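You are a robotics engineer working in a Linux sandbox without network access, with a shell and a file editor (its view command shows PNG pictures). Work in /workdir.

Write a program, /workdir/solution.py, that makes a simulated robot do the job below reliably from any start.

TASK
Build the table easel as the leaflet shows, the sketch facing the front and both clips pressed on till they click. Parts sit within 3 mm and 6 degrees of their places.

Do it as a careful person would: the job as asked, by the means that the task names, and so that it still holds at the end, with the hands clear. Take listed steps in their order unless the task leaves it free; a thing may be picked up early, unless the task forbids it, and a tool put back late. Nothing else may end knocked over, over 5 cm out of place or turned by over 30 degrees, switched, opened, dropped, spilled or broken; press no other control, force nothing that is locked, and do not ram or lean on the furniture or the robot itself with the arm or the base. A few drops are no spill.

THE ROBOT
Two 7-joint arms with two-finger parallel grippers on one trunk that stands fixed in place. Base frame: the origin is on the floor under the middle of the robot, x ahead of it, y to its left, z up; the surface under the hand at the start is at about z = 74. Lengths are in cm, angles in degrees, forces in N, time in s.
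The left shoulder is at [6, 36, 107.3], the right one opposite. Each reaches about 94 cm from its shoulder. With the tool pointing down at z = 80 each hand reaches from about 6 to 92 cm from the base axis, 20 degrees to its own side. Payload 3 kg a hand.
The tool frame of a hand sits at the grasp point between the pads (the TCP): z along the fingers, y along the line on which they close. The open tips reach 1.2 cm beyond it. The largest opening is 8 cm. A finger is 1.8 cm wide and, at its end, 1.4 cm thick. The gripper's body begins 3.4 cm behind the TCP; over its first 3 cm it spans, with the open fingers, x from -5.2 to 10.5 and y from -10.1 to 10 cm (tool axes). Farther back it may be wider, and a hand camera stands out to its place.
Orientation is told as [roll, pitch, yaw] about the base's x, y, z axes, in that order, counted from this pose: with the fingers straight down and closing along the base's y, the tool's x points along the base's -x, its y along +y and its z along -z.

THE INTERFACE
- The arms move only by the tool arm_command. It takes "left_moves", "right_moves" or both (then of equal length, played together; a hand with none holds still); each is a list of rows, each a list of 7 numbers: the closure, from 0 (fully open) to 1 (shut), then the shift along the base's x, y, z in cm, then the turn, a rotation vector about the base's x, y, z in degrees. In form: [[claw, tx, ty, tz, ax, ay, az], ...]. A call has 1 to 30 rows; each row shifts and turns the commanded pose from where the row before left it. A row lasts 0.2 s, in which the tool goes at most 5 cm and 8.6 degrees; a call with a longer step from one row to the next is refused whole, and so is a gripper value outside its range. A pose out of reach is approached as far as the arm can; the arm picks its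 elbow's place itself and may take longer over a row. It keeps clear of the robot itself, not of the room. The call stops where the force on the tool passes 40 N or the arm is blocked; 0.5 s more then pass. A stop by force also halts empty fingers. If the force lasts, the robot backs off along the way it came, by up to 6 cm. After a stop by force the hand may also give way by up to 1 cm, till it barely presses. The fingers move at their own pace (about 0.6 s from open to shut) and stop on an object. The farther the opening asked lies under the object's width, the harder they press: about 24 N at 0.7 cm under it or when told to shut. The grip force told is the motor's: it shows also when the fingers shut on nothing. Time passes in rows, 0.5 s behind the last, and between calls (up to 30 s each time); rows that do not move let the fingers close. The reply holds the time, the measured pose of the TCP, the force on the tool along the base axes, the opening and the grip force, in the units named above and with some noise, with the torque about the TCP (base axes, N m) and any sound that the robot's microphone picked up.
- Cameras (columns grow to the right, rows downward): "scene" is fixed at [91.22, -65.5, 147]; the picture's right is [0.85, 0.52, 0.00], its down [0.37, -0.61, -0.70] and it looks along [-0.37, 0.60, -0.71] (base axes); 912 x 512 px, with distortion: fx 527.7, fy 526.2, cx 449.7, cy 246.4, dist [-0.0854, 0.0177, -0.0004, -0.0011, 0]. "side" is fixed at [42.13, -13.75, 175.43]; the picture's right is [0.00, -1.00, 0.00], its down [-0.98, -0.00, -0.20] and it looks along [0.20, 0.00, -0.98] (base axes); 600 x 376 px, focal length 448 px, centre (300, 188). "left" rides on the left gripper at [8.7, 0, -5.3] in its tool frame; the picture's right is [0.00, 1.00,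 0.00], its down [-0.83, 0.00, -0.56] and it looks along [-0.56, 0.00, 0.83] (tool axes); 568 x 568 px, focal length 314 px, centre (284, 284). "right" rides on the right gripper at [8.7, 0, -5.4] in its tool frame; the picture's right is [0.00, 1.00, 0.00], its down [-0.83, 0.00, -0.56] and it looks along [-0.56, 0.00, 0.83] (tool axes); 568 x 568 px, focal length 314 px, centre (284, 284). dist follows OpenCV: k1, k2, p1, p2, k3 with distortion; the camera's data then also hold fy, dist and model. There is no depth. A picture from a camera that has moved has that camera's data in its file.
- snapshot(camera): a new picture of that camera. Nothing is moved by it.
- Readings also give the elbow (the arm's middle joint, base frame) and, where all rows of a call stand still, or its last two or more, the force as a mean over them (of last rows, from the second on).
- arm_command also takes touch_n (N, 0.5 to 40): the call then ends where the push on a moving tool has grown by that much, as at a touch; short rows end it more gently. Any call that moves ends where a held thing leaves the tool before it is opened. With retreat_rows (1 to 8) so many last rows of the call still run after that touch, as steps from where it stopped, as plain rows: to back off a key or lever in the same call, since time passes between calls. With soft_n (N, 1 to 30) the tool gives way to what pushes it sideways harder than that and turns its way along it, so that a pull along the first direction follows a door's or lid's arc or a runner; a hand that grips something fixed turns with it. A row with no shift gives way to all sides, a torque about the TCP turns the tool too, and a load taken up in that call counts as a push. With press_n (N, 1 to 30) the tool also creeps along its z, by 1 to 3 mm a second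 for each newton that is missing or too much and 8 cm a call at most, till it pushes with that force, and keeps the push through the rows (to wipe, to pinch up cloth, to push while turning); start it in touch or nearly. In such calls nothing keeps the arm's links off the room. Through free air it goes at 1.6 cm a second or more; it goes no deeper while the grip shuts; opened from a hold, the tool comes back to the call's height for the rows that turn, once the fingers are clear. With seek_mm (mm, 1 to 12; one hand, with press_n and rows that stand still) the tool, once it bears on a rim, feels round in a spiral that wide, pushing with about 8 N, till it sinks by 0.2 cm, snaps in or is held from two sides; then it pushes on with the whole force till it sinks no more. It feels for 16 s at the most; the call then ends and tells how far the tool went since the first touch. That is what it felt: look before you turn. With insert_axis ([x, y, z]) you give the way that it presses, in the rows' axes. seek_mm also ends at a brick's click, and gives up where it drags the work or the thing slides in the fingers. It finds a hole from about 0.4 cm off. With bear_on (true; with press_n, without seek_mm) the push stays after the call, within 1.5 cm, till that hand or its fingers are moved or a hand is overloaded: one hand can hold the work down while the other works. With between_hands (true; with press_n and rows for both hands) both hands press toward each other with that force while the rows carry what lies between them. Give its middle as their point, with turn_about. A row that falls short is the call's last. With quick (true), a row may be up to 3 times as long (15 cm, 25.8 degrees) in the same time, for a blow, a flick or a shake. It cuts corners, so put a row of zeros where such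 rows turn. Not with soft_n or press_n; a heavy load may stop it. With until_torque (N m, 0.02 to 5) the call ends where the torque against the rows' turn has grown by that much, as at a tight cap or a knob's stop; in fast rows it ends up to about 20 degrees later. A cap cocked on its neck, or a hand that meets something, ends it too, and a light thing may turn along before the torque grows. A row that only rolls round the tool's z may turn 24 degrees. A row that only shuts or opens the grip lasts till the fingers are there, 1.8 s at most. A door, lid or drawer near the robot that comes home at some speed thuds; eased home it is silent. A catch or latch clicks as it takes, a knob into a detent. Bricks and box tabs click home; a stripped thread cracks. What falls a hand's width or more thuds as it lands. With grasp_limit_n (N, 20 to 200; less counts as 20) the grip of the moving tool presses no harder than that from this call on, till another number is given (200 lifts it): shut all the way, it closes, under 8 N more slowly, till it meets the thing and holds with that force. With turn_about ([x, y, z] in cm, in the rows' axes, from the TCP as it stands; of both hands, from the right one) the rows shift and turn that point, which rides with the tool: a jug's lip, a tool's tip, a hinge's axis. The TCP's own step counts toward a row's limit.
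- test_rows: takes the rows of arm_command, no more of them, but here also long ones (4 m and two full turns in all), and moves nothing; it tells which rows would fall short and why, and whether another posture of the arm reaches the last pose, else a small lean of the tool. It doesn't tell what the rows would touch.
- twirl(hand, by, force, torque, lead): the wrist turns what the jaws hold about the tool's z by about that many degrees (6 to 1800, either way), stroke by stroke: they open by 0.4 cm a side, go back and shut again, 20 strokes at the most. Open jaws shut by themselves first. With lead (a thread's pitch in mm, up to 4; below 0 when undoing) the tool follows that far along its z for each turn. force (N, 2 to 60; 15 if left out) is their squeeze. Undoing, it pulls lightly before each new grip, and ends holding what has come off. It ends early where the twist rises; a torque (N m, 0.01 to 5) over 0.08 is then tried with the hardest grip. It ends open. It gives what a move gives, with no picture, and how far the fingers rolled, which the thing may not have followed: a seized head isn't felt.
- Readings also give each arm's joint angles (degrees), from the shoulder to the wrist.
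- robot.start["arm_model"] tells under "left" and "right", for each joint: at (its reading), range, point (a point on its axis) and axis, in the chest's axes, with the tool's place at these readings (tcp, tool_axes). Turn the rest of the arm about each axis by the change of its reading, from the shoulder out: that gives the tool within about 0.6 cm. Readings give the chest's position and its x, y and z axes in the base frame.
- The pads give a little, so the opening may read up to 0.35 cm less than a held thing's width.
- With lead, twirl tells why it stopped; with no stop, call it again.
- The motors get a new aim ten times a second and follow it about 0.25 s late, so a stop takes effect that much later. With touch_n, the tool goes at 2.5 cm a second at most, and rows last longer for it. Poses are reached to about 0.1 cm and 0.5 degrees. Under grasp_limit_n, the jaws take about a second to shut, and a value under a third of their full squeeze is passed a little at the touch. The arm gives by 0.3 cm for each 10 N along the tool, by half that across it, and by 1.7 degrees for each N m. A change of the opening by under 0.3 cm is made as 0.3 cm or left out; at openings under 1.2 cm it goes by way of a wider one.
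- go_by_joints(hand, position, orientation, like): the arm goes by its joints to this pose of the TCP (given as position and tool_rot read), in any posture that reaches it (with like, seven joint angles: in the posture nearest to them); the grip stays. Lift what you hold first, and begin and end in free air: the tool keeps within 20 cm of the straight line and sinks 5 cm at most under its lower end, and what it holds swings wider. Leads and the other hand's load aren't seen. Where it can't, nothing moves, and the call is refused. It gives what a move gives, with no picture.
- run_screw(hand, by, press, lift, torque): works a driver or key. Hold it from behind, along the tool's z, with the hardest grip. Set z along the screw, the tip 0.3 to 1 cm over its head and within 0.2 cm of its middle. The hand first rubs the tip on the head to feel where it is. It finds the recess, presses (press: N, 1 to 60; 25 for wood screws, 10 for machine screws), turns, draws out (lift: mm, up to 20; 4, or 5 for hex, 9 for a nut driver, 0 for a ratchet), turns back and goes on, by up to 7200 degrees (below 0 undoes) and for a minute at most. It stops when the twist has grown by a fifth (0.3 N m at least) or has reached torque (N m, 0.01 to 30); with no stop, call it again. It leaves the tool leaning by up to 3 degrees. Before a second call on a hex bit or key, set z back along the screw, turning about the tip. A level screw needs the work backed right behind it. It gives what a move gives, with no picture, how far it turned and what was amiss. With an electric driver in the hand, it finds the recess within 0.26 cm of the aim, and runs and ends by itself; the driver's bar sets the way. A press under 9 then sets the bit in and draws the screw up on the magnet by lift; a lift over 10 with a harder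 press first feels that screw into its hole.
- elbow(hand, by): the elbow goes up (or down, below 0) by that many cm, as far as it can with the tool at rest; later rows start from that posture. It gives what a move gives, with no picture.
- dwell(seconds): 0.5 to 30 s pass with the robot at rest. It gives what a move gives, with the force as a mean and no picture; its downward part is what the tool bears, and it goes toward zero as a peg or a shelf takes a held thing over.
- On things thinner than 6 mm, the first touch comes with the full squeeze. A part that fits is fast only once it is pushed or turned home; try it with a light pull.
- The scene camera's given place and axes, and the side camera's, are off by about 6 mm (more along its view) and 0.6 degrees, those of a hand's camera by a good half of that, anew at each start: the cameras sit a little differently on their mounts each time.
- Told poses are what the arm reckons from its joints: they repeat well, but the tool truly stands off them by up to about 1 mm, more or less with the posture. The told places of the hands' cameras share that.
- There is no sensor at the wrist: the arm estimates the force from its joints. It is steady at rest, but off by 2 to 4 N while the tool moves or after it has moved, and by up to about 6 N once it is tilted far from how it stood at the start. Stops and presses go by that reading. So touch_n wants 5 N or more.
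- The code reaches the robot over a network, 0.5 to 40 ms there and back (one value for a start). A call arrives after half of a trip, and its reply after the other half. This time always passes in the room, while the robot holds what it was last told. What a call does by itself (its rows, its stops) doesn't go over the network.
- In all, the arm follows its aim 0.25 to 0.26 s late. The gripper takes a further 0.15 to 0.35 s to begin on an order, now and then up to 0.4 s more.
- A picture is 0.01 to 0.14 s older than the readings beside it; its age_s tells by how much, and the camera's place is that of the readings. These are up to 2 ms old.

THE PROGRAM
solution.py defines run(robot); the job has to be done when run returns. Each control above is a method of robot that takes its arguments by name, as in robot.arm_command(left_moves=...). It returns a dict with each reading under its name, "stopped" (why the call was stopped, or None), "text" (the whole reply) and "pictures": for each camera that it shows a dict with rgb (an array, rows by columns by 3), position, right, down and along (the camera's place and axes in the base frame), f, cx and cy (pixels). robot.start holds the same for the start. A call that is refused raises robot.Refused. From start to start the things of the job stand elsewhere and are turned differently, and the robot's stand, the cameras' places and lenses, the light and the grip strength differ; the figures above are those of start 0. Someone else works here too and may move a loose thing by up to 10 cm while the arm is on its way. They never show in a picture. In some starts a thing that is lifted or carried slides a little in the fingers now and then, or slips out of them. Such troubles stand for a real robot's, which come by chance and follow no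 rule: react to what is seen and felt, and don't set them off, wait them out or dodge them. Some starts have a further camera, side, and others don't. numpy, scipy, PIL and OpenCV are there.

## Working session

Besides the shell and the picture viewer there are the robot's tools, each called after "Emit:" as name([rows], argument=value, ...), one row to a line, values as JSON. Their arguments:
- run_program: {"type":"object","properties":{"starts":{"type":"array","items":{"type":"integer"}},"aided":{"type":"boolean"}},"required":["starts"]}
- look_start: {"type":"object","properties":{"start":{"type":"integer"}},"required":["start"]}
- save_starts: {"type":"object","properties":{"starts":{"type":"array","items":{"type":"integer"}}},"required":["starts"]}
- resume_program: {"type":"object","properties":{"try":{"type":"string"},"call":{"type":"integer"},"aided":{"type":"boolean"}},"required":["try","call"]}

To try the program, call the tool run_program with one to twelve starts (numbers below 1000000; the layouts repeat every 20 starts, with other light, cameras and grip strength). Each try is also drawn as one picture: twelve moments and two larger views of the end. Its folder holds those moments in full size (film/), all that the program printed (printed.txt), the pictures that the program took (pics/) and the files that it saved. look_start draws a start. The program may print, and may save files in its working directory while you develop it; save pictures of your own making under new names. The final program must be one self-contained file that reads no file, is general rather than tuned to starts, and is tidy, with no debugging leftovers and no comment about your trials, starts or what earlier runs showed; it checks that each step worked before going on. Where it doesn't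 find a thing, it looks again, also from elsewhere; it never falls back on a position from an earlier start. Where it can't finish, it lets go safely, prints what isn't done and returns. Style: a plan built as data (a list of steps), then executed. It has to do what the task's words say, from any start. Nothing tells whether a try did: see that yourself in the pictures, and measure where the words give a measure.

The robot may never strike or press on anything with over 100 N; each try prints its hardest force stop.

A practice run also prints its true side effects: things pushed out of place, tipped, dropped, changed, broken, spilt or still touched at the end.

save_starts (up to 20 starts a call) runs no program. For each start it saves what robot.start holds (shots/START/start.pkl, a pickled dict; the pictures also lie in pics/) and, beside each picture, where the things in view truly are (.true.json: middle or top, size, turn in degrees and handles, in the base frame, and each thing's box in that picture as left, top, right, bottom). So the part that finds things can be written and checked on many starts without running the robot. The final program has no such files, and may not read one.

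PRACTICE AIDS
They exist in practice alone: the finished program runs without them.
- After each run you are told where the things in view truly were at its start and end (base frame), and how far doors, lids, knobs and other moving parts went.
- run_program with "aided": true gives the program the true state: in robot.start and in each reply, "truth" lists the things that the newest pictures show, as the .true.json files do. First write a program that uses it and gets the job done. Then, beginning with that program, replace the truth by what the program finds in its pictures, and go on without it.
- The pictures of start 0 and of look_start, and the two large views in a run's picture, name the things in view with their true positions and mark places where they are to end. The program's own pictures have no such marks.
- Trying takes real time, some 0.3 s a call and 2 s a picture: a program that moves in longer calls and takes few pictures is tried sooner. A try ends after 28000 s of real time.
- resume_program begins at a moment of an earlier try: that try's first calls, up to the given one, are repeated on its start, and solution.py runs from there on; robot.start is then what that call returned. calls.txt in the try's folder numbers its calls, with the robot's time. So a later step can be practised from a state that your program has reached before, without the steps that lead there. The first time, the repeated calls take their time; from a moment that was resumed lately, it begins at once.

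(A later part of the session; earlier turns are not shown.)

Emit:
run_program(starts=[0,1,2,3,4,5,6,7,8,9], aided=true)

```text
start 0: the program ran to its end; ended at 24 s after 20 calls; force stops 0; side effects: none; picture: runs/007_start0/film.png
truly, at the start (base frame, cm): easel base middle [58.1, -7.2, 75.0], turned -90.0 degrees; easel side middle [69.9, 24.7, 82.1], turned -85.0 degrees; easel side middle [70.6, 16.7, 82.1], turned -85.0 degrees; cross rail middle [46.0, 14.6, 75.4], turned -108.0 degrees; cross rail middle [65.1, 7.4, 75.4], turned 6.0 degrees; pencil ledge middle [46.8, -13.2, 75.1], turned 94.0 degrees; drawing board middle [72.6, -37.2, 82.2], turned -98.0 degrees; stump cup middle [53.0, -28.1, 77.0], turned 114.0 degrees; board clip middle [66.1, -32.3, 77.9], turned -98.0 degrees; board clip middle [64.9, -40.2, 77.9], turned -98.0 degrees; slotted rack middle [65.3, 20.2, 74.9], turned -85.0 degrees; board holder middle [68.7, -36.7, 76.0], turned -98.0 degrees; brown mailer left inner wall middle [54.6, -56.6, 74.1], turned to 0.0 degrees (shut 90.0, open 0.0); brown mailer left wall top middle [54.6, -59.5, 74.1], turned to 0.0 degrees (shut 90.0, open 0.0); eraser pack middle [72.0, -52.0, 74.9], turned -83.0 degrees; brown mailer left front ear middle [46.2, -62.9, 74.1], turned to -0.0 degrees (shut 90.0, open 0.0)
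truly, at the end (base frame, cm): easel base middle [58.1, -7.2, 75.0], turned -90.0 degrees; easel side middle [69.9, 24.7, 82.1], turned -85.0 degrees; easel side middle [70.6, 16.7, 82.1], turned -85.0 degrees; cross rail middle [46.0, 14.6, 75.4], turned -108.0 degrees; cross rail middle [65.1, 7.4, 75.4], turned 6.0 degrees; pencil ledge middle [46.8, -13.2, 75.1], turned 94.0 degrees; drawing board middle [72.6, -37.2, 82.2], turned -98.0 degrees; stump cup middle [53.0, -28.1, 77.0], turned 114.0 degrees; board clip middle [66.1, -32.3, 77.9], turned -98.0 degrees; board clip middle [64.9, -40.2, 77.9], turned -98.0 degrees; slotted rack middle [65.3, 20.2, 74.9], turned -85.0 degrees; board holder middle [68.7, -36.7, 76.0], turned -98.0 degrees; easel leaflet middle [91.3, -15.1, 87.3], turned -93.0 degrees
truly, parts that move: brown mailer left inner wall turns from 90 (shut) to 0 (open) degrees: 0 at the start, 0 to 0 on the way, 0 at the end; brown mailer left wall top turns from 90 (shut) to 0 (open) degrees: 0 at the start, 0 to 0 on the way, 0 at the end; brown mailer left front ear turns from 90 (shut) to 0 (open) degrees: -0 at the start, -0 to -0 on the way, -0 at the end
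left [0.06 0.3 ] None [ 11.3 -10.2   0.3 122.4   4.9  91.5  10.6] [ 11. -10.   0. 123.   5.  91.  11.] [ True]
right [0.05 0.18] None [  6.  -10.4   5.4 122.6   5.5  91.3   9.9] [ 11. -10.   0. 123.   5.  91.  11.] [ True]
left [0.15 0.28] None [ 1.000e+01  2.720e+01 -1.000e-01  7.280e+01  4.200e+00  1.037e+02
  1.030e+01] [ 10.  28.   0.  72.   4. 104.  10.] [ True]
right [0.09 0.42] None [  6.2  27.4   5.   72.8   2.4 103.6  11.6] [ 10.  27.   0.  73.   4. 104.  10.] [ True]
left [0.09 0.22] None [  9.5  -2.7   6.6 119.9 -11.6  67.6 -64. ] [ 18.  -3.  -2. 120. -12.  68. -64.] [ True]
right [0.15 0.22] None [  4.7  -2.9  11.3 120.1 -11.7  67.5 -64.3] [ 18.  -3.  -2. 120. -12.  68. -64.] [ True]
left [0.07 0.37] None [  8.8  -0.7   3.7 118.5  16.2  66.7  70.6] [ 10.  -1.   2. 119.  16.  66.  70.] [ True]
right [0.16 0.31] None [  4.2  -1.1   8.3 119.   16.1  66.3  70.7] [ 10.  -1.   2. 119.  16.  66.  71.] [ True]

start 1: the program ran to its end; ended at 24 s after 20 calls; force stops 0; side effects: none; picture: runs/007_start1/film.png
truly, at the start (base frame, cm): easel base middle [56.3, 0.6, 75.0], turned -90.0 degrees; easel side middle [57.5, 28.5, 82.1], turned -90.0 degrees; easel side middle [57.5, 20.5, 82.1], turned -90.0 degrees; cross rail middle [37.1, 21.6, 75.4], turned 85.0 degrees; cross rail middle [69.5, 25.5, 75.4], turned -86.0 degrees; pencil ledge middle [39.9, -0.1, 75.1], turned 124.0 degrees; drawing board middle [67.6, -26.3, 82.2], turned -83.0 degrees; stump cup middle [48.7, -21.3, 77.0], turned -60.0 degrees; board clip middle [60.0, -23.2, 77.9], turned -83.0 degrees; board clip middle [60.9, -31.1, 77.9], turned -83.0 degrees; slotted rack middle [52.5, 24.5, 74.9], turned -90.0 degrees; board holder middle [63.6, -26.8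, 76.0], turned -83.0 degrees; easel leaflet middle [83.1, 1.1, 87.3], turned -93.0 degrees; eraser pack middle [62.0, -47.0, 74.9], turned -83.0 degrees; brown mailer left inner wall middle [44.6, -51.6, 74.1], turned to 0.0 degrees (shut 90.0, open 0.0)
truly, at the end (base frame, cm): easel base middle [56.3, 0.6, 75.0], turned -90.0 degrees; easel side middle [57.5, 28.5, 82.1], turned -90.0 degrees; easel side middle [57.5, 20.5, 82.1], turned -90.0 degrees; cross rail middle [37.1, 21.6, 75.4], turned 85.0 degrees; cross rail middle [69.5, 25.5, 75.4], turned -86.0 degrees; pencil ledge middle [39.9, -0.1, 75.1], turned 124.0 degrees; drawing board middle [67.6, -26.3, 82.2], turned -83.0 degrees; stump cup middle [48.7, -21.3, 77.0], turned -60.0 degrees; board clip middle [60.0, -23.2, 77.9], turned -83.0 degrees; board clip middle [60.9, -31.1, 77.9], turned -83.0 degrees; slotted rack middle [52.5, 24.5, 74.9], turned -90.0 degrees; board holder middle [63.6, -26.8, 76.0], turned -83.0 degrees; easel leaflet middle [83.1, 1.1, 87.3], turned -93.0 degrees; eraser pack middle [62.0, -47.0, 74.9], turned -83.0 degrees
truly, parts that move: brown mailer left inner wall turns from 90 (shut) to 0 (open) degrees: 0 at the start, 0 to 0 on the way, 0 at the end
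left [0.09 0.22] None [  7.5 -10.5   3.9 122.6   5.4  91.4  10.5] [ 11. -10.   0. 123.   5.  91.  11.] [ True]
right [0.12 0.5 ] None [  8.7 -10.6   2.8 122.9   5.1  91.1   9.9] [ 11. -10.   0. 123.   5.  91.  11.] [ True]
left [0.15 0.2 ] None [  7.2  27.2   3.5  73.1   2.9 103.3  10.9] [ 10.  27.   0.  72.   4. 104.  10.] [ True]
right [0.14 0.14] None [  8.1  27.1   2.4  73.1   3.1 103.4  10.6] [ 10.  27.   0.  73.   4. 104.  10.] [ True]
left [0.08 0.58] None [  6.1  -2.6  10.2 119.9 -12.1  67.7 -63.9] [ 18.  -3.  -2. 120. -12.  68. -64.] [ True]
right [0.09 0.39] None [  7.2  -3.1   8.9 120.5 -11.8  67.1 -64.2] [ 18.  -3.  -2. 120. -12.  68. -64.] [ True]
left [0.22 0.4 ] None [  5.7  -0.8   6.9 118.4  16.   66.9  70.9] [ 10.  -1.   2. 119.  16.  66.  70.] [ True]
right [0.15 0.64] None [  6.6  -0.8   6.1 118.7  16.1  65.9  71.1] [ 10.  -1.   2. 119.  16.  66.  71.] [ True]

start 2: the program crashed; ended at 0 s after 1 calls; force stops 0; side effects: none; picture: runs/007_start2/film.png
truly, at the start (base frame, cm): easel base middle [67.9, 4.7, 75.0], turned -92.0 degrees; easel side middle [60.1, 34.2, 82.1], turned -94.0 degrees; easel side middle [59.6, 26.2, 82.1], turned -94.0 degrees; cross rail middle [43.4, 9.0, 75.4], turned -47.0 degrees; cross rail middle [54.1, 2.9, 75.4], turned -94.0 degrees; pencil ledge middle [45.7, -24.9, 75.1], turned -33.0 degrees; drawing board middle [67.4, -23.0, 82.2], turned -89.0 degrees; stump cup middle [86.6, -20.9, 77.0], turned -7.0 degrees; board clip middle [60.2, -19.1, 77.9], turned -89.0 degrees; board clip middle [60.3, -27.1, 77.9], turned -89.0 degrees; slotted rack middle [54.9, 30.5, 74.9], turned -94.0 degrees; board holder middle [63.4, -23.0, 76.0], turned -89.0 degrees; easel leaflet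 middle [90.6, 13.5, 87.3], turned -94.0 degrees; eraser pack middle [67.0, -42.0, 74.9], turned -83.0 degrees; brown mailer left inner wall middle [49.6, -46.6, 74.1], turned to 0.0 degrees (shut 90.0, open 0.0); brown mailer left wall top middle [49.6, -49.5, 74.1], turned to 0.0 degrees (shut 90.0, open 0.0)
truly, at the end (base frame, cm): easel base middle [67.9, 4.7, 75.0], turned -92.0 degrees; easel side middle [60.1, 34.2, 82.1], turned -94.0 degrees; easel side middle [59.6, 26.2, 82.1], turned -94.0 degrees; cross rail middle [43.4, 9.0, 75.4], turned -47.0 degrees; cross rail middle [54.1, 2.9, 75.4], turned -94.0 degrees; pencil ledge middle [45.7, -24.9, 75.1], turned -33.0 degrees; drawing board middle [67.4, -23.0, 82.2], turned -89.0 degrees; stump cup middle [86.6, -20.9, 77.0], turned -7.0 degrees; board clip middle [60.2, -19.1, 77.9], turned -89.0 degrees; board clip middle [60.3, -27.1, 77.9], turned -89.0 degrees; slotted rack middle [54.9, 30.5, 74.9], turned -94.0 degrees; board holder middle [63.4, -23.0, 76.0], turned -89.0 degrees; easel leaflet middle [90.6, 13.5, 87.3], turned -94.0 degrees; eraser pack middle [67.0, -42.0, 74.9], turned -83.0 degrees; brown mailer left inner wall middle [49.6, -46.6, 74.1], turned to 0.0 degrees (shut 90.0, open 0.0); brown mailer left wall top middle [49.6, -49.5, 74.1], turned to 0.0 degrees (shut 90.0, open 0.0)
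truly, parts that move: brown mailer left inner wall turns from 90 (shut) to 0 (open) degrees: 0 at the start, 0 to 0 on the way, 0 at the end; brown mailer left wall top turns from 90 (shut) to 0 (open) degrees: 0 at the start, 0 to 0 on the way, 0 at the end
Traceback (most recent call last):
  File "solution.py", line 8, in run
    for h in H: h.move(pose([*h.tool[:2,3],113],h.tool[:3,:3]))
                ~~~~~~^^^^^^^^^^^^^^^^^^^^^^^^^^^^^^^^^^^^^^^^^
  File "/workdir/dev/easel.py", line 645, in move
    reply = self.call("arm_command", **{self.name + "_moves": rows[first:first + 30]}, **options)
  File "/workdir/dev/easel.py", line 630, in call
    reply = getattr(self.robot, control)(**arguments)
  File "/workdir/dev/spy.py", line 10, in g
    o=f(**k)
Refused: -0.0024999999999999467 is not a number from 0 to 1

start 3: the program ran to its end; ended at 25 s after 20 calls; force stops 0; side effects: none; picture: runs/007_start3/film.png
truly, at the start (base frame, cm): easel base middle [65.5, 0.0, 75.0], turned -90.0 degrees; easel side middle [74.5, 26.9, 82.1], turned -98.0 degrees; easel side middle [73.4, 19.0, 82.1], turned -98.0 degrees; cross rail middle [50.6, 16.2, 74.4], turned -91.0 degrees; cross rail middle [54.3, 20.9, 74.4], turned 87.0 degrees; pencil ledge middle [61.3, -27.6, 75.1], turned 91.0 degrees; drawing board middle [81.4, -29.4, 82.2], turned -93.0 degrees; stump cup middle [85.9, 1.8, 77.0], turned 13.0 degrees; board clip middle [74.4, -25.1, 77.9], turned -93.0 degrees; board clip middle [74.0, -33.1, 77.9], turned -93.0 degrees; board holder middle [77.4, -29.2, 76.0], turned -93.0 degrees; slotted rack middle [69.0, 23.6, 74.9], turned -98.0 degrees; brown mailer left inner wall middle [59.6, -51.6, 74.1], turned to 0.0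 degrees (shut 90.0, open 0.0); eraser pack middle [77.0, -47.0, 74.9], turned -83.0 degrees; brown mailer left wall top middle [59.6, -54.5, 74.1], turned to 0.0 degrees (shut 90.0, open 0.0); brown mailer left outer wall middle [59.6, -57.5, 74.1], turned to -0.0 degrees (shut 90.0, open 0.0)
truly, at the end (base frame, cm): easel base middle [65.5, 0.0, 75.0], turned -90.0 degrees; easel side middle [74.5, 26.9, 82.1], turned -98.0 degrees; easel side middle [73.4, 19.0, 82.1], turned -98.0 degrees; cross rail middle [50.6, 16.2, 74.4], turned -91.0 degrees; cross rail middle [54.3, 20.9, 74.4], turned 87.0 degrees; pencil ledge middle [61.3, -27.6, 75.1], turned 91.0 degrees; drawing board middle [81.4, -29.4, 82.2], turned -93.0 degrees; stump cup middle [85.9, 1.8, 77.0], turned 13.0 degrees; board clip middle [74.4, -25.1, 77.9], turned -93.0 degrees; board clip middle [74.0, -33.1, 77.9], turned -93.0 degrees; slotted rack middle [69.0, 23.6, 74.9], turned -98.0 degrees; board holder middle [77.4, -29.2, 76.0], turned -93.0 degrees
truly, parts that move: brown mailer left inner wall turns from 90 (shut) to 0 (open) degrees: 0 at the start, 0 to 0 on the way, 0 at the end; brown mailer left wall top turns from 90 (shut) to 0 (open) degrees: 0 at the start, 0 to 0 on the way, 0 at the end; brown mailer left outer wall turns from 90 (shut) to 0 (open) degrees: -0 at the start, -0 to -0 on the way, -0 at the end
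left [0.05 0.34] None [  8.7 -10.2   2.8 122.4   5.1  91.5  10.1] [ 11. -10.   0. 123.   5.  91.  11.] [ True]
right [0.05 0.11] None [  8.4 -10.5   3.1 122.8   5.2  91.2  10.3] [ 11. -11.   0. 123.   5.  91.  11.] [ True]
left [0.08 0.36] None [  8.1  27.6   2.3  72.3   3.3 103.9  10.7] [ 10.  27.   0.  73.   4. 104.  10.] [ True]
right [0.14 0.37] None [  8.1  27.5   2.7  72.3   2.8 103.8  10.9] [ 10.  27.   0.  73.   4. 103.  10.] [ True]
left [0.1 0. ] None [  7.2  -2.9   8.9 120.1 -11.6  67.6 -64. ] [ 18.  -3.  -2. 120. -12.  68. -64.] [ True]
right [0.03 0.3 ] None [  6.8  -2.8   9.2 120.1 -11.5  67.7 -64.2] [ 18.  -3.  -2. 120. -12.  67. -64.] [ True]
left [0.13 0.2 ] None [  6.4  -1.1   6.1 119.   16.1  66.2  70.7] [ 10.  -1.   2. 119.  16.  66.  70.] [ True]
right [0.23 0.16] None [  6.3  -0.8   6.2 119.1  16.3  65.8  70.2] [ 11.  -1.   2. 119.  16.  66.  71.] [ True]

start 4: the program ran to its end; ended at 25 s after 20 calls; force stops 0; side effects: none; picture: runs/007_start4/film.png
truly, at the start (base frame, cm): easel base middle [52.0, 10.3, 75.0], turned 2.0 degrees; easel side middle [60.2, 36.0, 82.1], turned -83.0 degrees; easel side middle [61.2, 28.1, 82.1], turned -83.0 degrees; cross rail middle [39.4, 27.8, 75.4], turned 84.0 degrees; cross rail middle [45.9, 30.2, 76.2], turned -83.0 degrees; pencil ledge middle [43.0, -3.6, 75.1], turned 9.0 degrees; drawing board middle [61.2, -21.7, 82.2], turned -98.0 degrees; stump cup middle [69.1, 7.4, 77.0], turned -131.0 degrees; board clip middle [54.7, -16.7, 77.9], turned -98.0 degrees; board clip middle [53.5, -24.7, 77.9], turned -98.0 degrees; slotted rack middle [55.8, 31.4, 74.9], turned -83.0 degrees; board holder middle [57.2, -21.2, 76.0], turned -98.0 degrees; eraser pack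 middle [62.0, -37.0, 74.9], turned -83.0 degrees; easel leaflet middle [86.0, 21.0, 87.3], turned -95.0 degrees; brown mailer left lid wing middle [61.7, -49.3, 74.1], turned to 0.0 degrees (shut 90.0, open 0.0); brown mailer left inner wall middle [44.6, -41.6, 74.1], turned to 0.0 degrees (shut 90.0, open 0.0)
truly, at the end (base frame, cm): easel base middle [52.0, 10.3, 75.0], turned 2.0 degrees; easel side middle [60.2, 36.0, 82.1], turned -83.0 degrees; easel side middle [61.2, 28.1, 82.1], turned -83.0 degrees; cross rail middle [39.4, 27.8, 75.4], turned 84.0 degrees; cross rail middle [45.9, 30.2, 76.2], turned -83.0 degrees; pencil ledge middle [43.0, -3.6, 75.1], turned 9.0 degrees; drawing board middle [61.2, -21.7, 82.2], turned -98.0 degrees; stump cup middle [69.1, 7.4, 77.0], turned -131.0 degrees; board clip middle [54.7, -16.7, 77.9], turned -98.0 degrees; board clip middle [53.5, -24.7, 77.9], turned -98.0 degrees; board holder middle [57.2, -21.2, 76.0], turned -98.0 degrees; slotted rack middle [55.8, 31.4, 74.9], turned -83.0 degrees; eraser pack middle [62.0, -37.0, 74.9], turned -83.0 degrees; easel leaflet middle [86.0, 21.0, 87.3], turned -95.0 degrees; brown mailer left inner wall middle [44.6, -41.6, 74.1], turned to 0.0 degrees (shut 90.0, open 0.0); brown mailer left wall top middle [44.6, -44.5, 74.1], turned to 0.0 degrees (shut 90.0, open 0.0)
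truly, parts that move: brown mailer left lid wing turns from 90 (shut) to 0 (open) degrees: 0 at the start, 0 to 0 on the way, 0 at the end; brown mailer left inner wall turns from 90 (shut) to 0 (open) degrees: 0 at the start, 0 to 0 on the way, 0 at the end; brown mailer left back ear turns from 90 (shut) to 0 (open) degrees: 0 at the start, 0 to 0 on the way, 0 at the end; brown mailer left wall top turns from 90 (shut) to 0 (open) degrees: 0 at the start, 0 to 0 on the way, 0 at the end; brown mailer left outer wall turns from 90 (shut) to 0 (open) degrees: -0 at the start, -0 to -0 on the way, -0 at the end
left [0.05 0.28] None [  4.4 -10.5   7.  122.7   5.5  91.2  10. ] [ 11. -10.   0. 123.   5.  91.  11.] [ True]
right [0.05 0.46] None [  8.1 -10.2   3.2 122.5   5.3  91.3  10.6] [ 11. -10.   0. 123.   5.  91.  11.] [ True]
left [0.06 0.21] None [  5.   27.4   6.7  72.9   1.8 103.5  11.5] [ 10.  27.   0.  73.   4. 104.  10.] [ True]
right [0.15 0.33] None [  7.8  27.2   2.9  73.    2.9 103.3  10.6] [ 10.  27.   0.  73.   4. 104.  10.] [ True]
left [0.08 0.44] None [  3.2  -3.2  13.  120.5 -11.7  67.1 -63.8] [ 18.  -3.  -2. 120. -12.  68. -64.] [ True]
right [0.11 0.22] None [  6.8  -2.9   9.4 120.3 -11.7  67.1 -63.9] [ 18.  -3.  -2. 120. -12.  68. -64.] [ True]
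left [0.08 0.23] None [  3.   -0.8   9.6 118.8  16.   65.9  70.5] [ 10.  -1.   2. 119.  16.  66.  71.] [ True]
right [0.14 0.32] None [  6.   -1.1   6.4 119.1  16.4  66.   70.2] [ 10.  -1.   2. 119.  16.  66.  70.] [ True]

start 5: the program ran to its end; ended at 25 s after 20 calls; force stops 0; side effects: none; picture: runs/007_start5/film.png
truly, at the start (base frame, cm): easel base middle [43.6, 7.3, 75.0], turned -90.0 degrees; easel side middle [52.5, 33.5, 82.1], turned -90.0 degrees; easel side middle [52.5, 25.5, 82.1], turned -90.0 degrees; cross rail middle [61.1, 12.1, 75.4], turned -118.0 degrees; cross rail middle [28.6, 28.9, 75.4], turned 82.0 degrees; pencil ledge middle [31.5, 8.0, 75.1], turned -90.0 degrees; drawing board middle [50.1, -22.1, 82.2], turned -115.0 degrees; stump cup middle [30.8, -14.5, 77.0], turned -38.0 degrees; board clip middle [45.3, -15.4, 77.9], turned -115.0 degrees; board clip middle [41.9, -22.7, 77.9], turned -115.0 degrees; eraser pack middle [57.0, -42.0, 74.9], turned -83.0 degrees; board holder middle [46.5, -20.4, 76.0], turned -115.0 degrees; slotted rack middle [47.5, 29.5, 74.9], turned -90.0 degrees; easel leaflet middle [76.9, 7.9, 87.3], turned -90.0 degrees; brown mailer left lid wing middle [56.7, -54.3, 74.1], turned to 0.0 degrees (shut 90.0, open 0.0); brown mailer left back ear middle [48.0, -52.9, 74.1], turned to 0.0 degrees (shut 90.0, open 0.0)
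truly, at the end (base frame, cm): easel base middle [43.6, 7.3, 75.0], turned -90.0 degrees; easel side middle [52.5, 33.5, 82.1], turned -90.0 degrees; easel side middle [52.5, 25.5, 82.1], turned -90.0 degrees; cross rail middle [61.1, 12.1, 75.4], turned -118.0 degrees; cross rail middle [28.6, 28.9, 75.4], turned 82.0 degrees; pencil ledge middle [31.5, 8.0, 75.1], turned -90.0 degrees; drawing board middle [50.1, -22.1, 82.2], turned -115.0 degrees; stump cup middle [30.8, -14.5, 77.0], turned -38.0 degrees; board clip middle [45.3, -15.4, 77.9], turned -115.0 degrees; board clip middle [41.9, -22.7, 77.9], turned -115.0 degrees; easel leaflet middle [76.9, 7.9, 87.3], turned -90.0 degrees; board holder middle [46.5, -20.4, 76.0], turned -115.0 degrees; slotted rack middle [47.5, 29.5, 74.9], turned -90.0 degrees; eraser pack middle [57.0, -42.0, 74.9], turned -83.0 degrees
truly, parts that move: brown mailer left lid wing turns from 90 (shut) to 0 (open) degrees: 0 at the start, 0 to 0 on the way, 0 at the end; brown mailer left back ear turns from 90 (shut) to 0 (open) degrees: 0 at the start, 0 to 0 on the way, 0 at the end; brown mailer left inner wall turns from 90 (shut) to 0 (open) degrees: 0 at the start, 0 to 0 on the way, 0 at the end; brown mailer left wall top turns from 90 (shut) to 0 (open) degrees: 0 at the start, 0 to 0 on the way, 0 at the end
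left [0.03 0.44] None [  6.5 -10.1   4.9 122.3   5.4  91.8  10.3] [ 11. -10.   0. 122.   5.  91.  11.] [ True]
right [0.06 0.2 ] None [  6.1 -10.7   5.4 122.8   5.4  91.3  10.1] [ 11. -11.   0. 123.   5.  91.  11.] [ True]
left [0.1  0.29] None [  6.6  27.5   4.6  72.6   2.4 103.4  10.8] [ 10.  28.   0.  72.   4. 104.  10.] [ True]
right [0.03 0.49] None [  6.3  27.7   5.   72.4   2.1 104.1  11.4] [ 10.  27.   0.  73.   4. 104.  10.] [ True]
left [0.08 0.31] None [  5.2  -3.   11.  120.2 -11.7  67.5 -64.2] [ 18.  -3.  -2. 120. -12.  68. -64.] [ True]
right [0.04 0.25] None [  4.5  -2.9  11.5 120.1 -11.5  67.7 -64.3] [ 18.  -3.  -2. 120. -12.  68. -64.] [ True]
left [0.17 0.25] None [  4.7  -0.7   7.7 118.5  16.2  66.3  70.6] [ 10.  -1.   2. 119.  16.  66.  70.] [ True]
right [0.1  0.14] None [  4.3  -0.8   8.3 118.6  16.   66.3  70.6] [ 11.  -1.   2. 119.  16.  66.  71.] [ True]

start 6: the program crashed; ended at 0 s after 1 calls; force stops 0; side effects: none; picture: runs/007_start6/film.png
truly, at the start (base frame, cm): easel base middle [54.5, 10.6, 75.0], turned -83.0 degrees; easel side middle [59.1, 37.6, 82.1], turned -90.0 degrees; easel side middle [59.1, 29.6, 82.1], turned -90.0 degrees; cross rail middle [49.1, 33.7, 76.2], turned -90.0 degrees; cross rail middle [37.1, 32.5, 75.4], turned -87.0 degrees; pencil ledge middle [40.2, 1.3, 75.1], turned -100.0 degrees; drawing board middle [71.3, -15.9, 82.2], turned -102.0 degrees; stump cup middle [67.7, 15.0, 77.0], turned 48.0 degrees; board clip middle [65.0, -10.6, 77.9], turned -102.0 degrees; board clip middle [63.4, -18.4, 77.9], turned -102.0 degrees; slotted rack middle [54.1, 33.6, 74.9], turned -90.0 degrees; board holder middle [67.4, -15.1, 76.0], turned -102.0 degrees; eraser pack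 middle [67.0, -37.0, 74.9], turned -83.0 degrees
truly, at the end (base frame, cm): easel base middle [54.5, 10.6, 75.0], turned -83.0 degrees; easel side middle [59.1, 37.6, 82.1], turned -90.0 degrees; easel side middle [59.1, 29.6, 82.1], turned -90.0 degrees; cross rail middle [49.1, 33.7, 76.2], turned -90.0 degrees; cross rail middle [37.1, 32.5, 75.4], turned -87.0 degrees; pencil ledge middle [40.2, 1.3, 75.1], turned -100.0 degrees; drawing board middle [71.3, -15.9, 82.2], turned -102.0 degrees; stump cup middle [67.7, 15.0, 77.0], turned 48.0 degrees; board clip middle [65.0, -10.6, 77.9], turned -102.0 degrees; board clip middle [63.4, -18.4, 77.9], turned -102.0 degrees; slotted rack middle [54.1, 33.6, 74.9], turned -90.0 degrees; board holder middle [67.4, -15.1, 76.0], turned -102.0 degrees; eraser pack middle [67.0, -37.0, 74.9], turned -83.0 degrees
Traceback (most recent call last):
  File "solution.py", line 8, in run
    for h in H: h.move(pose([*h.tool[:2,3],113],h.tool[:3,:3]))
                ~~~~~~^^^^^^^^^^^^^^^^^^^^^^^^^^^^^^^^^^^^^^^^^
  File "/workdir/dev/easel.py", line 645, in move
    reply = self.call("arm_command", **{self.name + "_moves": rows[first:first + 30]}, **options)
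  File "/workdir/dev/easel.py", line 630, in call
    reply = getattr(self.robot, control)(**arguments)
  File "/workdir/dev/spy.py", line 10, in g
    o=f(**k)
Refused: -0.0012499999999999734 is not a number from 0 to 1

start 7: the program ran to its end; ended at 24 s after 20 calls; force stops 0; side effects: none; picture: runs/007_start7/film.png
truly, at the start (base frame, cm): easel base middle [49.0, 7.0, 75.0], turned -15.0 degrees; easel side middle [49.7, 34.5, 82.1], turned -91.0 degrees; easel side middle [49.5, 26.5, 82.1], turned -91.0 degrees; cross rail middle [39.6, 30.8, 76.2], turned -91.0 degrees; cross rail middle [27.6, 25.1, 75.4], turned -86.0 degrees; pencil ledge middle [29.3, 5.0, 75.1], turned -91.0 degrees; drawing board middle [57.4, -15.2, 82.2], turned -62.0 degrees; stump cup middle [29.2, -12.8, 77.0], turned 65.0 degrees; board clip middle [49.2, -15.1, 77.9], turned -62.0 degrees; board clip middle [53.0, -22.2, 77.9], turned -62.0 degrees; slotted rack middle [44.6, 30.7, 74.9], turned -91.0 degrees; board holder middle [53.9, -17.1, 76.0], turned -62.0 degrees; easel leaflet middle [76.7, 3.6, 87.3], turned -87.0 degrees; eraser pack middle [57.0, -42.0, 74.9], turned -83.0 degrees; brown mailer left inner wall middle [39.6, -46.6, 74.1], turned to 0.0 degrees (shut 90.0, open 0.0)
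truly, at the end (base frame, cm): easel base middle [49.0, 7.0, 75.0], turned -15.0 degrees; easel side middle [49.7, 34.5, 82.1], turned -91.0 degrees; easel side middle [49.5, 26.5, 82.1], turned -91.0 degrees; cross rail middle [39.6, 30.8, 76.2], turned -91.0 degrees; cross rail middle [27.6, 25.1, 75.4], turned -86.0 degrees; pencil ledge middle [29.3, 5.0, 75.1], turned -91.0 degrees; drawing board middle [57.4, -15.2, 82.2], turned -62.0 degrees; stump cup middle [29.2, -12.8, 77.0], turned 65.0 degrees; board clip middle [49.2, -15.1, 77.9], turned -62.0 degrees; board clip middle [53.0, -22.2, 77.9], turned -62.0 degrees; board holder middle [53.9, -17.1, 76.0], turned -62.0 degrees; easel leaflet middle [76.7, 3.6, 87.3], turned -87.0 degrees; slotted rack middle [44.6, 30.7, 74.9], turned -91.0 degrees; eraser pack middle [57.0, -42.0, 74.9], turned -83.0 degrees
truly, parts that move: brown mailer left inner wall turns from 90 (shut) to 0 (open) degrees: 0 at the start, 0 to 0 on the way, 0 at the end; brown mailer left wall top turns from 90 (shut) to 0 (open) degrees: 0 at the start, 0 to 0 on the way, 0 at the end; brown mailer left back ear turns from 90 (shut) to 0 (open) degrees: 0 at the start, 0 to 0 on the way, 0 at the end
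left [0.06 0.15] None [  6.9 -10.4   4.4 122.5   5.3  91.5  10. ] [ 11. -10.   0. 123.   5.  91.  11.] [ True]
right [0.04 0.43] None [ 10.2 -10.4   1.3 122.7   5.3  91.3  10.7] [ 11. -10.   0. 123.   5.  91.  11.] [ True]
left [0.05 0.11] None [  6.8  27.4   4.1  72.7   2.7 103.5  10.8] [ 10.  27.   0.  73.   4. 104.  10.] [ True]
right [0.12 0.35] None [  9.3  27.6   0.9  72.3   3.6 103.8  10.1] [ 10.  27.   0.  73.   4. 104.  10.] [ True]
left [0.16 0.29] None [  5.7  -2.6  10.6 119.7 -11.7  67.7 -63.6] [ 18.  -3.  -2. 120. -12.  68. -64.] [ True]
right [0.08 0.18] None [  8.5  -2.8   7.6 120.2 -11.5  67.5 -63.9] [ 18.  -3.  -2. 120. -12.  68. -64.] [ True]
left [0.1  0.22] None [  5.2  -0.8   7.3 118.9  16.1  66.1  70.2] [ 10.  -1.   2. 119.  16.  66.  70.] [ True]
right [0.01 0.32] None [  7.8  -0.6   4.8 118.5  15.9  66.5  70.6] [ 10.  -1.   2. 119.  16.  66.  71.] [ True]

start 8: the program ran to its end; ended at 24 s after 20 calls; force stops 0; side effects: none; picture: runs/007_start8/film.png
truly, at the start (base frame, cm): easel base middle [65.8, 4.3, 75.0], turned 45.0 degrees; easel side middle [76.4, 34.7, 82.1], turned -90.0 degrees; easel side middle [76.5, 26.7, 82.1], turned -90.0 degrees; cross rail middle [53.7, 33.0, 75.4], turned -66.0 degrees; cross rail middle [61.4, 30.6, 76.2], turned -90.0 degrees; pencil ledge middle [47.5, -9.4, 75.1], turned -87.0 degrees; drawing board middle [81.4, -21.1, 82.2], turned -80.0 degrees; stump cup middle [63.3, -33.1, 77.0], turned 39.0 degrees; board clip middle [73.6, -18.4, 77.9], turned -80.0 degrees; board clip middle [74.9, -26.3, 77.9], turned -80.0 degrees; board holder middle [77.4, -21.8, 76.0], turned -80.0 degrees; slotted rack middle [71.4, 30.7, 74.9], turned -90.0 degrees; brown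 mailer left inner wall middle [59.6, -46.6, 74.1], turned to 0.0 degrees (shut 90.0, open 0.0); eraser pack middle [77.0, -42.0, 74.9], turned -83.0 degrees; brown mailer left wall top middle [59.6, -49.5, 74.1], turned to 0.0 degrees (shut 90.0, open 0.0); brown mailer left outer wall middle [59.6, -52.5, 74.1], turned to -0.0 degrees (shut 90.0, open 0.0)
truly, at the end (base frame, cm): easel base middle [65.8, 4.3, 75.0], turned 45.0 degrees; easel side middle [76.4, 34.7, 82.1], turned -90.0 degrees; easel side middle [76.5, 26.7, 82.1], turned -90.0 degrees; cross rail middle [53.7, 33.0, 75.4], turned -66.0 degrees; cross rail middle [61.4, 30.6, 76.2], turned -90.0 degrees; pencil ledge middle [47.5, -9.4, 75.1], turned -87.0 degrees; drawing board middle [81.4, -21.1, 82.2], turned -80.0 degrees; stump cup middle [63.3, -33.1, 77.0], turned 39.0 degrees; board clip middle [73.6, -18.4, 77.9], turned -80.0 degrees; board clip middle [74.9, -26.3, 77.9], turned -80.0 degrees; slotted rack middle [71.4, 30.7, 74.9], turned -90.0 degrees; board holder middle [77.4, -21.8, 76.0], turned -80.0 degrees; brown mailer left inner wall middle [59.6, -46.6, 74.1], turned to 0.0 degrees (shut 90.0, open 0.0); eraser pack middle [77.0, -42.0, 74.9], turned -83.0 degrees; brown mailer left wall top middle [59.6, -49.5, 74.1], turned to 0.0 degrees (shut 90.0, open 0.0)
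truly, parts that move: brown mailer left inner wall turns from 90 (shut) to 0 (open) degrees: 0 at the start, 0 to 0 on the way, 0 at the end; brown mailer left wall top turns from 90 (shut) to 0 (open) degrees: 0 at the start, 0 to 0 on the way, 0 at the end; brown mailer left outer wall turns from 90 (shut) to 0 (open) degrees: -0 at the start, -0 to -0 on the way, -0 at the end
left [0.1  0.37] None [  4.7 -10.1   6.6 122.3   5.5  91.6  10.1] [ 11. -10.   0. 123.   5.  91.  11.] [ True]
right [0.07 0.27] None [ 11.2 -10.3   0.6 122.5   4.6  91.3  11. ] [ 12. -10.   0. 123.   5.  91.  11.] [ True]
left [0.09 0.4 ] None [  5.3  27.6   6.3  72.6   1.7 103.5  11.3] [ 10.  28.   0.  72.   4. 104.  10.] [ True]
right [0.13 0.37] None [9.700e+00 2.710e+01 1.000e-01 7.320e+01 4.300e+00 1.035e+02 1.030e+01] [ 10.  27.   0.  73.   4. 104.  10.] [ True]
left [0.06 0.33] None [  3.5  -2.7  12.8 119.9 -11.7  67.8 -63.9] [ 18.  -3.  -2. 120. -12.  68. -64.] [ True]
right [0.06 0.51] None [  9.4  -3.    6.9 120.3 -12.2  67.4 -63.7] [ 18.  -3.  -2. 120. -12.  68. -64.] [ True]
left [0.11 0.29] None [  3.2  -0.7   9.2 118.6  16.1  66.3  70.6] [ 10.  -1.   2. 119.  16.  66.  70.] [ True]
right [0.11 0.34] None [  8.4  -0.9   4.2 118.9  15.8  66.   70.7] [ 11.  -1.   2. 119.  16.  66.  71.] [ True]

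start 9: the program crashed; ended at 0 s after 1 calls; force stops 0; side effects: none; picture: runs/007_start9/film.png
truly, at the start (base frame, cm): easel base middle [53.2, -5.1, 75.0], turned -39.0 degrees; easel side middle [58.1, 22.9, 82.1], turned -93.0 degrees; easel side middle [57.7, 15.0, 82.1], turned -93.0 degrees; cross rail middle [71.5, 10.4, 75.4], turned -105.0 degrees; cross rail middle [42.9, 19.6, 76.2], turned -93.0 degrees; pencil ledge middle [34.1, 3.0, 75.1], turned -79.0 degrees; drawing board middle [63.6, -35.1, 82.2], turned -124.0 degrees; stump cup middle [34.4, -11.6, 77.0], turned -107.0 degrees; board clip middle [59.8, -27.8, 77.9], turned -124.0 degrees; board clip middle [55.4, -34.4, 77.9], turned -124.0 degrees; board holder middle [60.2, -32.9, 76.0], turned -124.0 degrees; slotted rack middle [52.9, 19.2, 74.9], turned -93.0 degrees; eraser pack middle [62.0, -52.0, 74.9], turned -83.0 degrees; easel leaflet middle [86.5, 2.0, 87.3], turned -93.0 degrees; brown mailer left inner wall middle [44.6, -56.6, 74.1], turned to 0.0 degrees (shut 90.0, open 0.0); brown mailer left back ear middle [53.0, -62.9, 74.1], turned to 0.0 degrees (shut 90.0, open 0.0)
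truly, at the end (base frame, cm): easel base middle [53.2, -5.1, 75.0], turned -39.0 degrees; easel side middle [58.1, 22.9, 82.1], turned -93.0 degrees; easel side middle [57.7, 15.0, 82.1], turned -93.0 degrees; cross rail middle [71.5, 10.4, 75.4], turned -105.0 degrees; cross rail middle [42.9, 19.6, 76.2], turned -93.0 degrees; pencil ledge middle [34.1, 3.0, 75.1], turned -79.0 degrees; drawing board middle [63.6, -35.1, 82.2], turned -124.0 degrees; stump cup middle [34.4, -11.6, 77.0], turned -107.0 degrees; board clip middle [59.8, -27.8, 77.9], turned -124.0 degrees; board clip middle [55.4, -34.4, 77.9], turned -124.0 degrees; board holder middle [60.2, -32.9, 76.0], turned -124.0 degrees; slotted rack middle [52.9, 19.2, 74.9], turned -93.0 degrees; eraser pack middle [62.0, -52.0, 74.9], turned -83.0 degrees; easel leaflet middle [86.5, 2.0, 87.3], turned -93.0 degrees; brown mailer left inner wall middle [44.6, -56.6, 74.1], turned to 0.0 degrees (shut 90.0, open 0.0); brown mailer left back ear middle [53.0, -62.9, 74.1], turned to 0.0 degrees (shut 90.0, open 0.0)
truly, parts that move: brown mailer left inner wall turns from 90 (shut) to 0 (open) degrees: 0 at the start, 0 to 0 on the way, 0 at the end; brown mailer left back ear turns from 90 (shut) to 0 (open) degrees: 0 at the start, 0 to 0 on the way, 0 at the end
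Traceback (most recent call last):
  File "solution.py", line 8, in run
    for h in H: h.move(pose([*h.tool[:2,3],113],h.tool[:3,:3]))
                ~~~~~~^^^^^^^^^^^^^^^^^^^^^^^^^^^^^^^^^^^^^^^^^
  File "/workdir/dev/easel.py", line 645, in move
    reply = self.call("arm_command", **{self.name + "_moves": rows[first:first + 30]}, **options)
  File "/workdir/dev/easel.py", line 630, in call
    reply = getattr(self.robot, control)(**arguments)
  File "/workdir/dev/spy.py", line 10, in g
    o=f(**k)
Refused: -0.0012499999999999734 is not a number from 0 to 1
```

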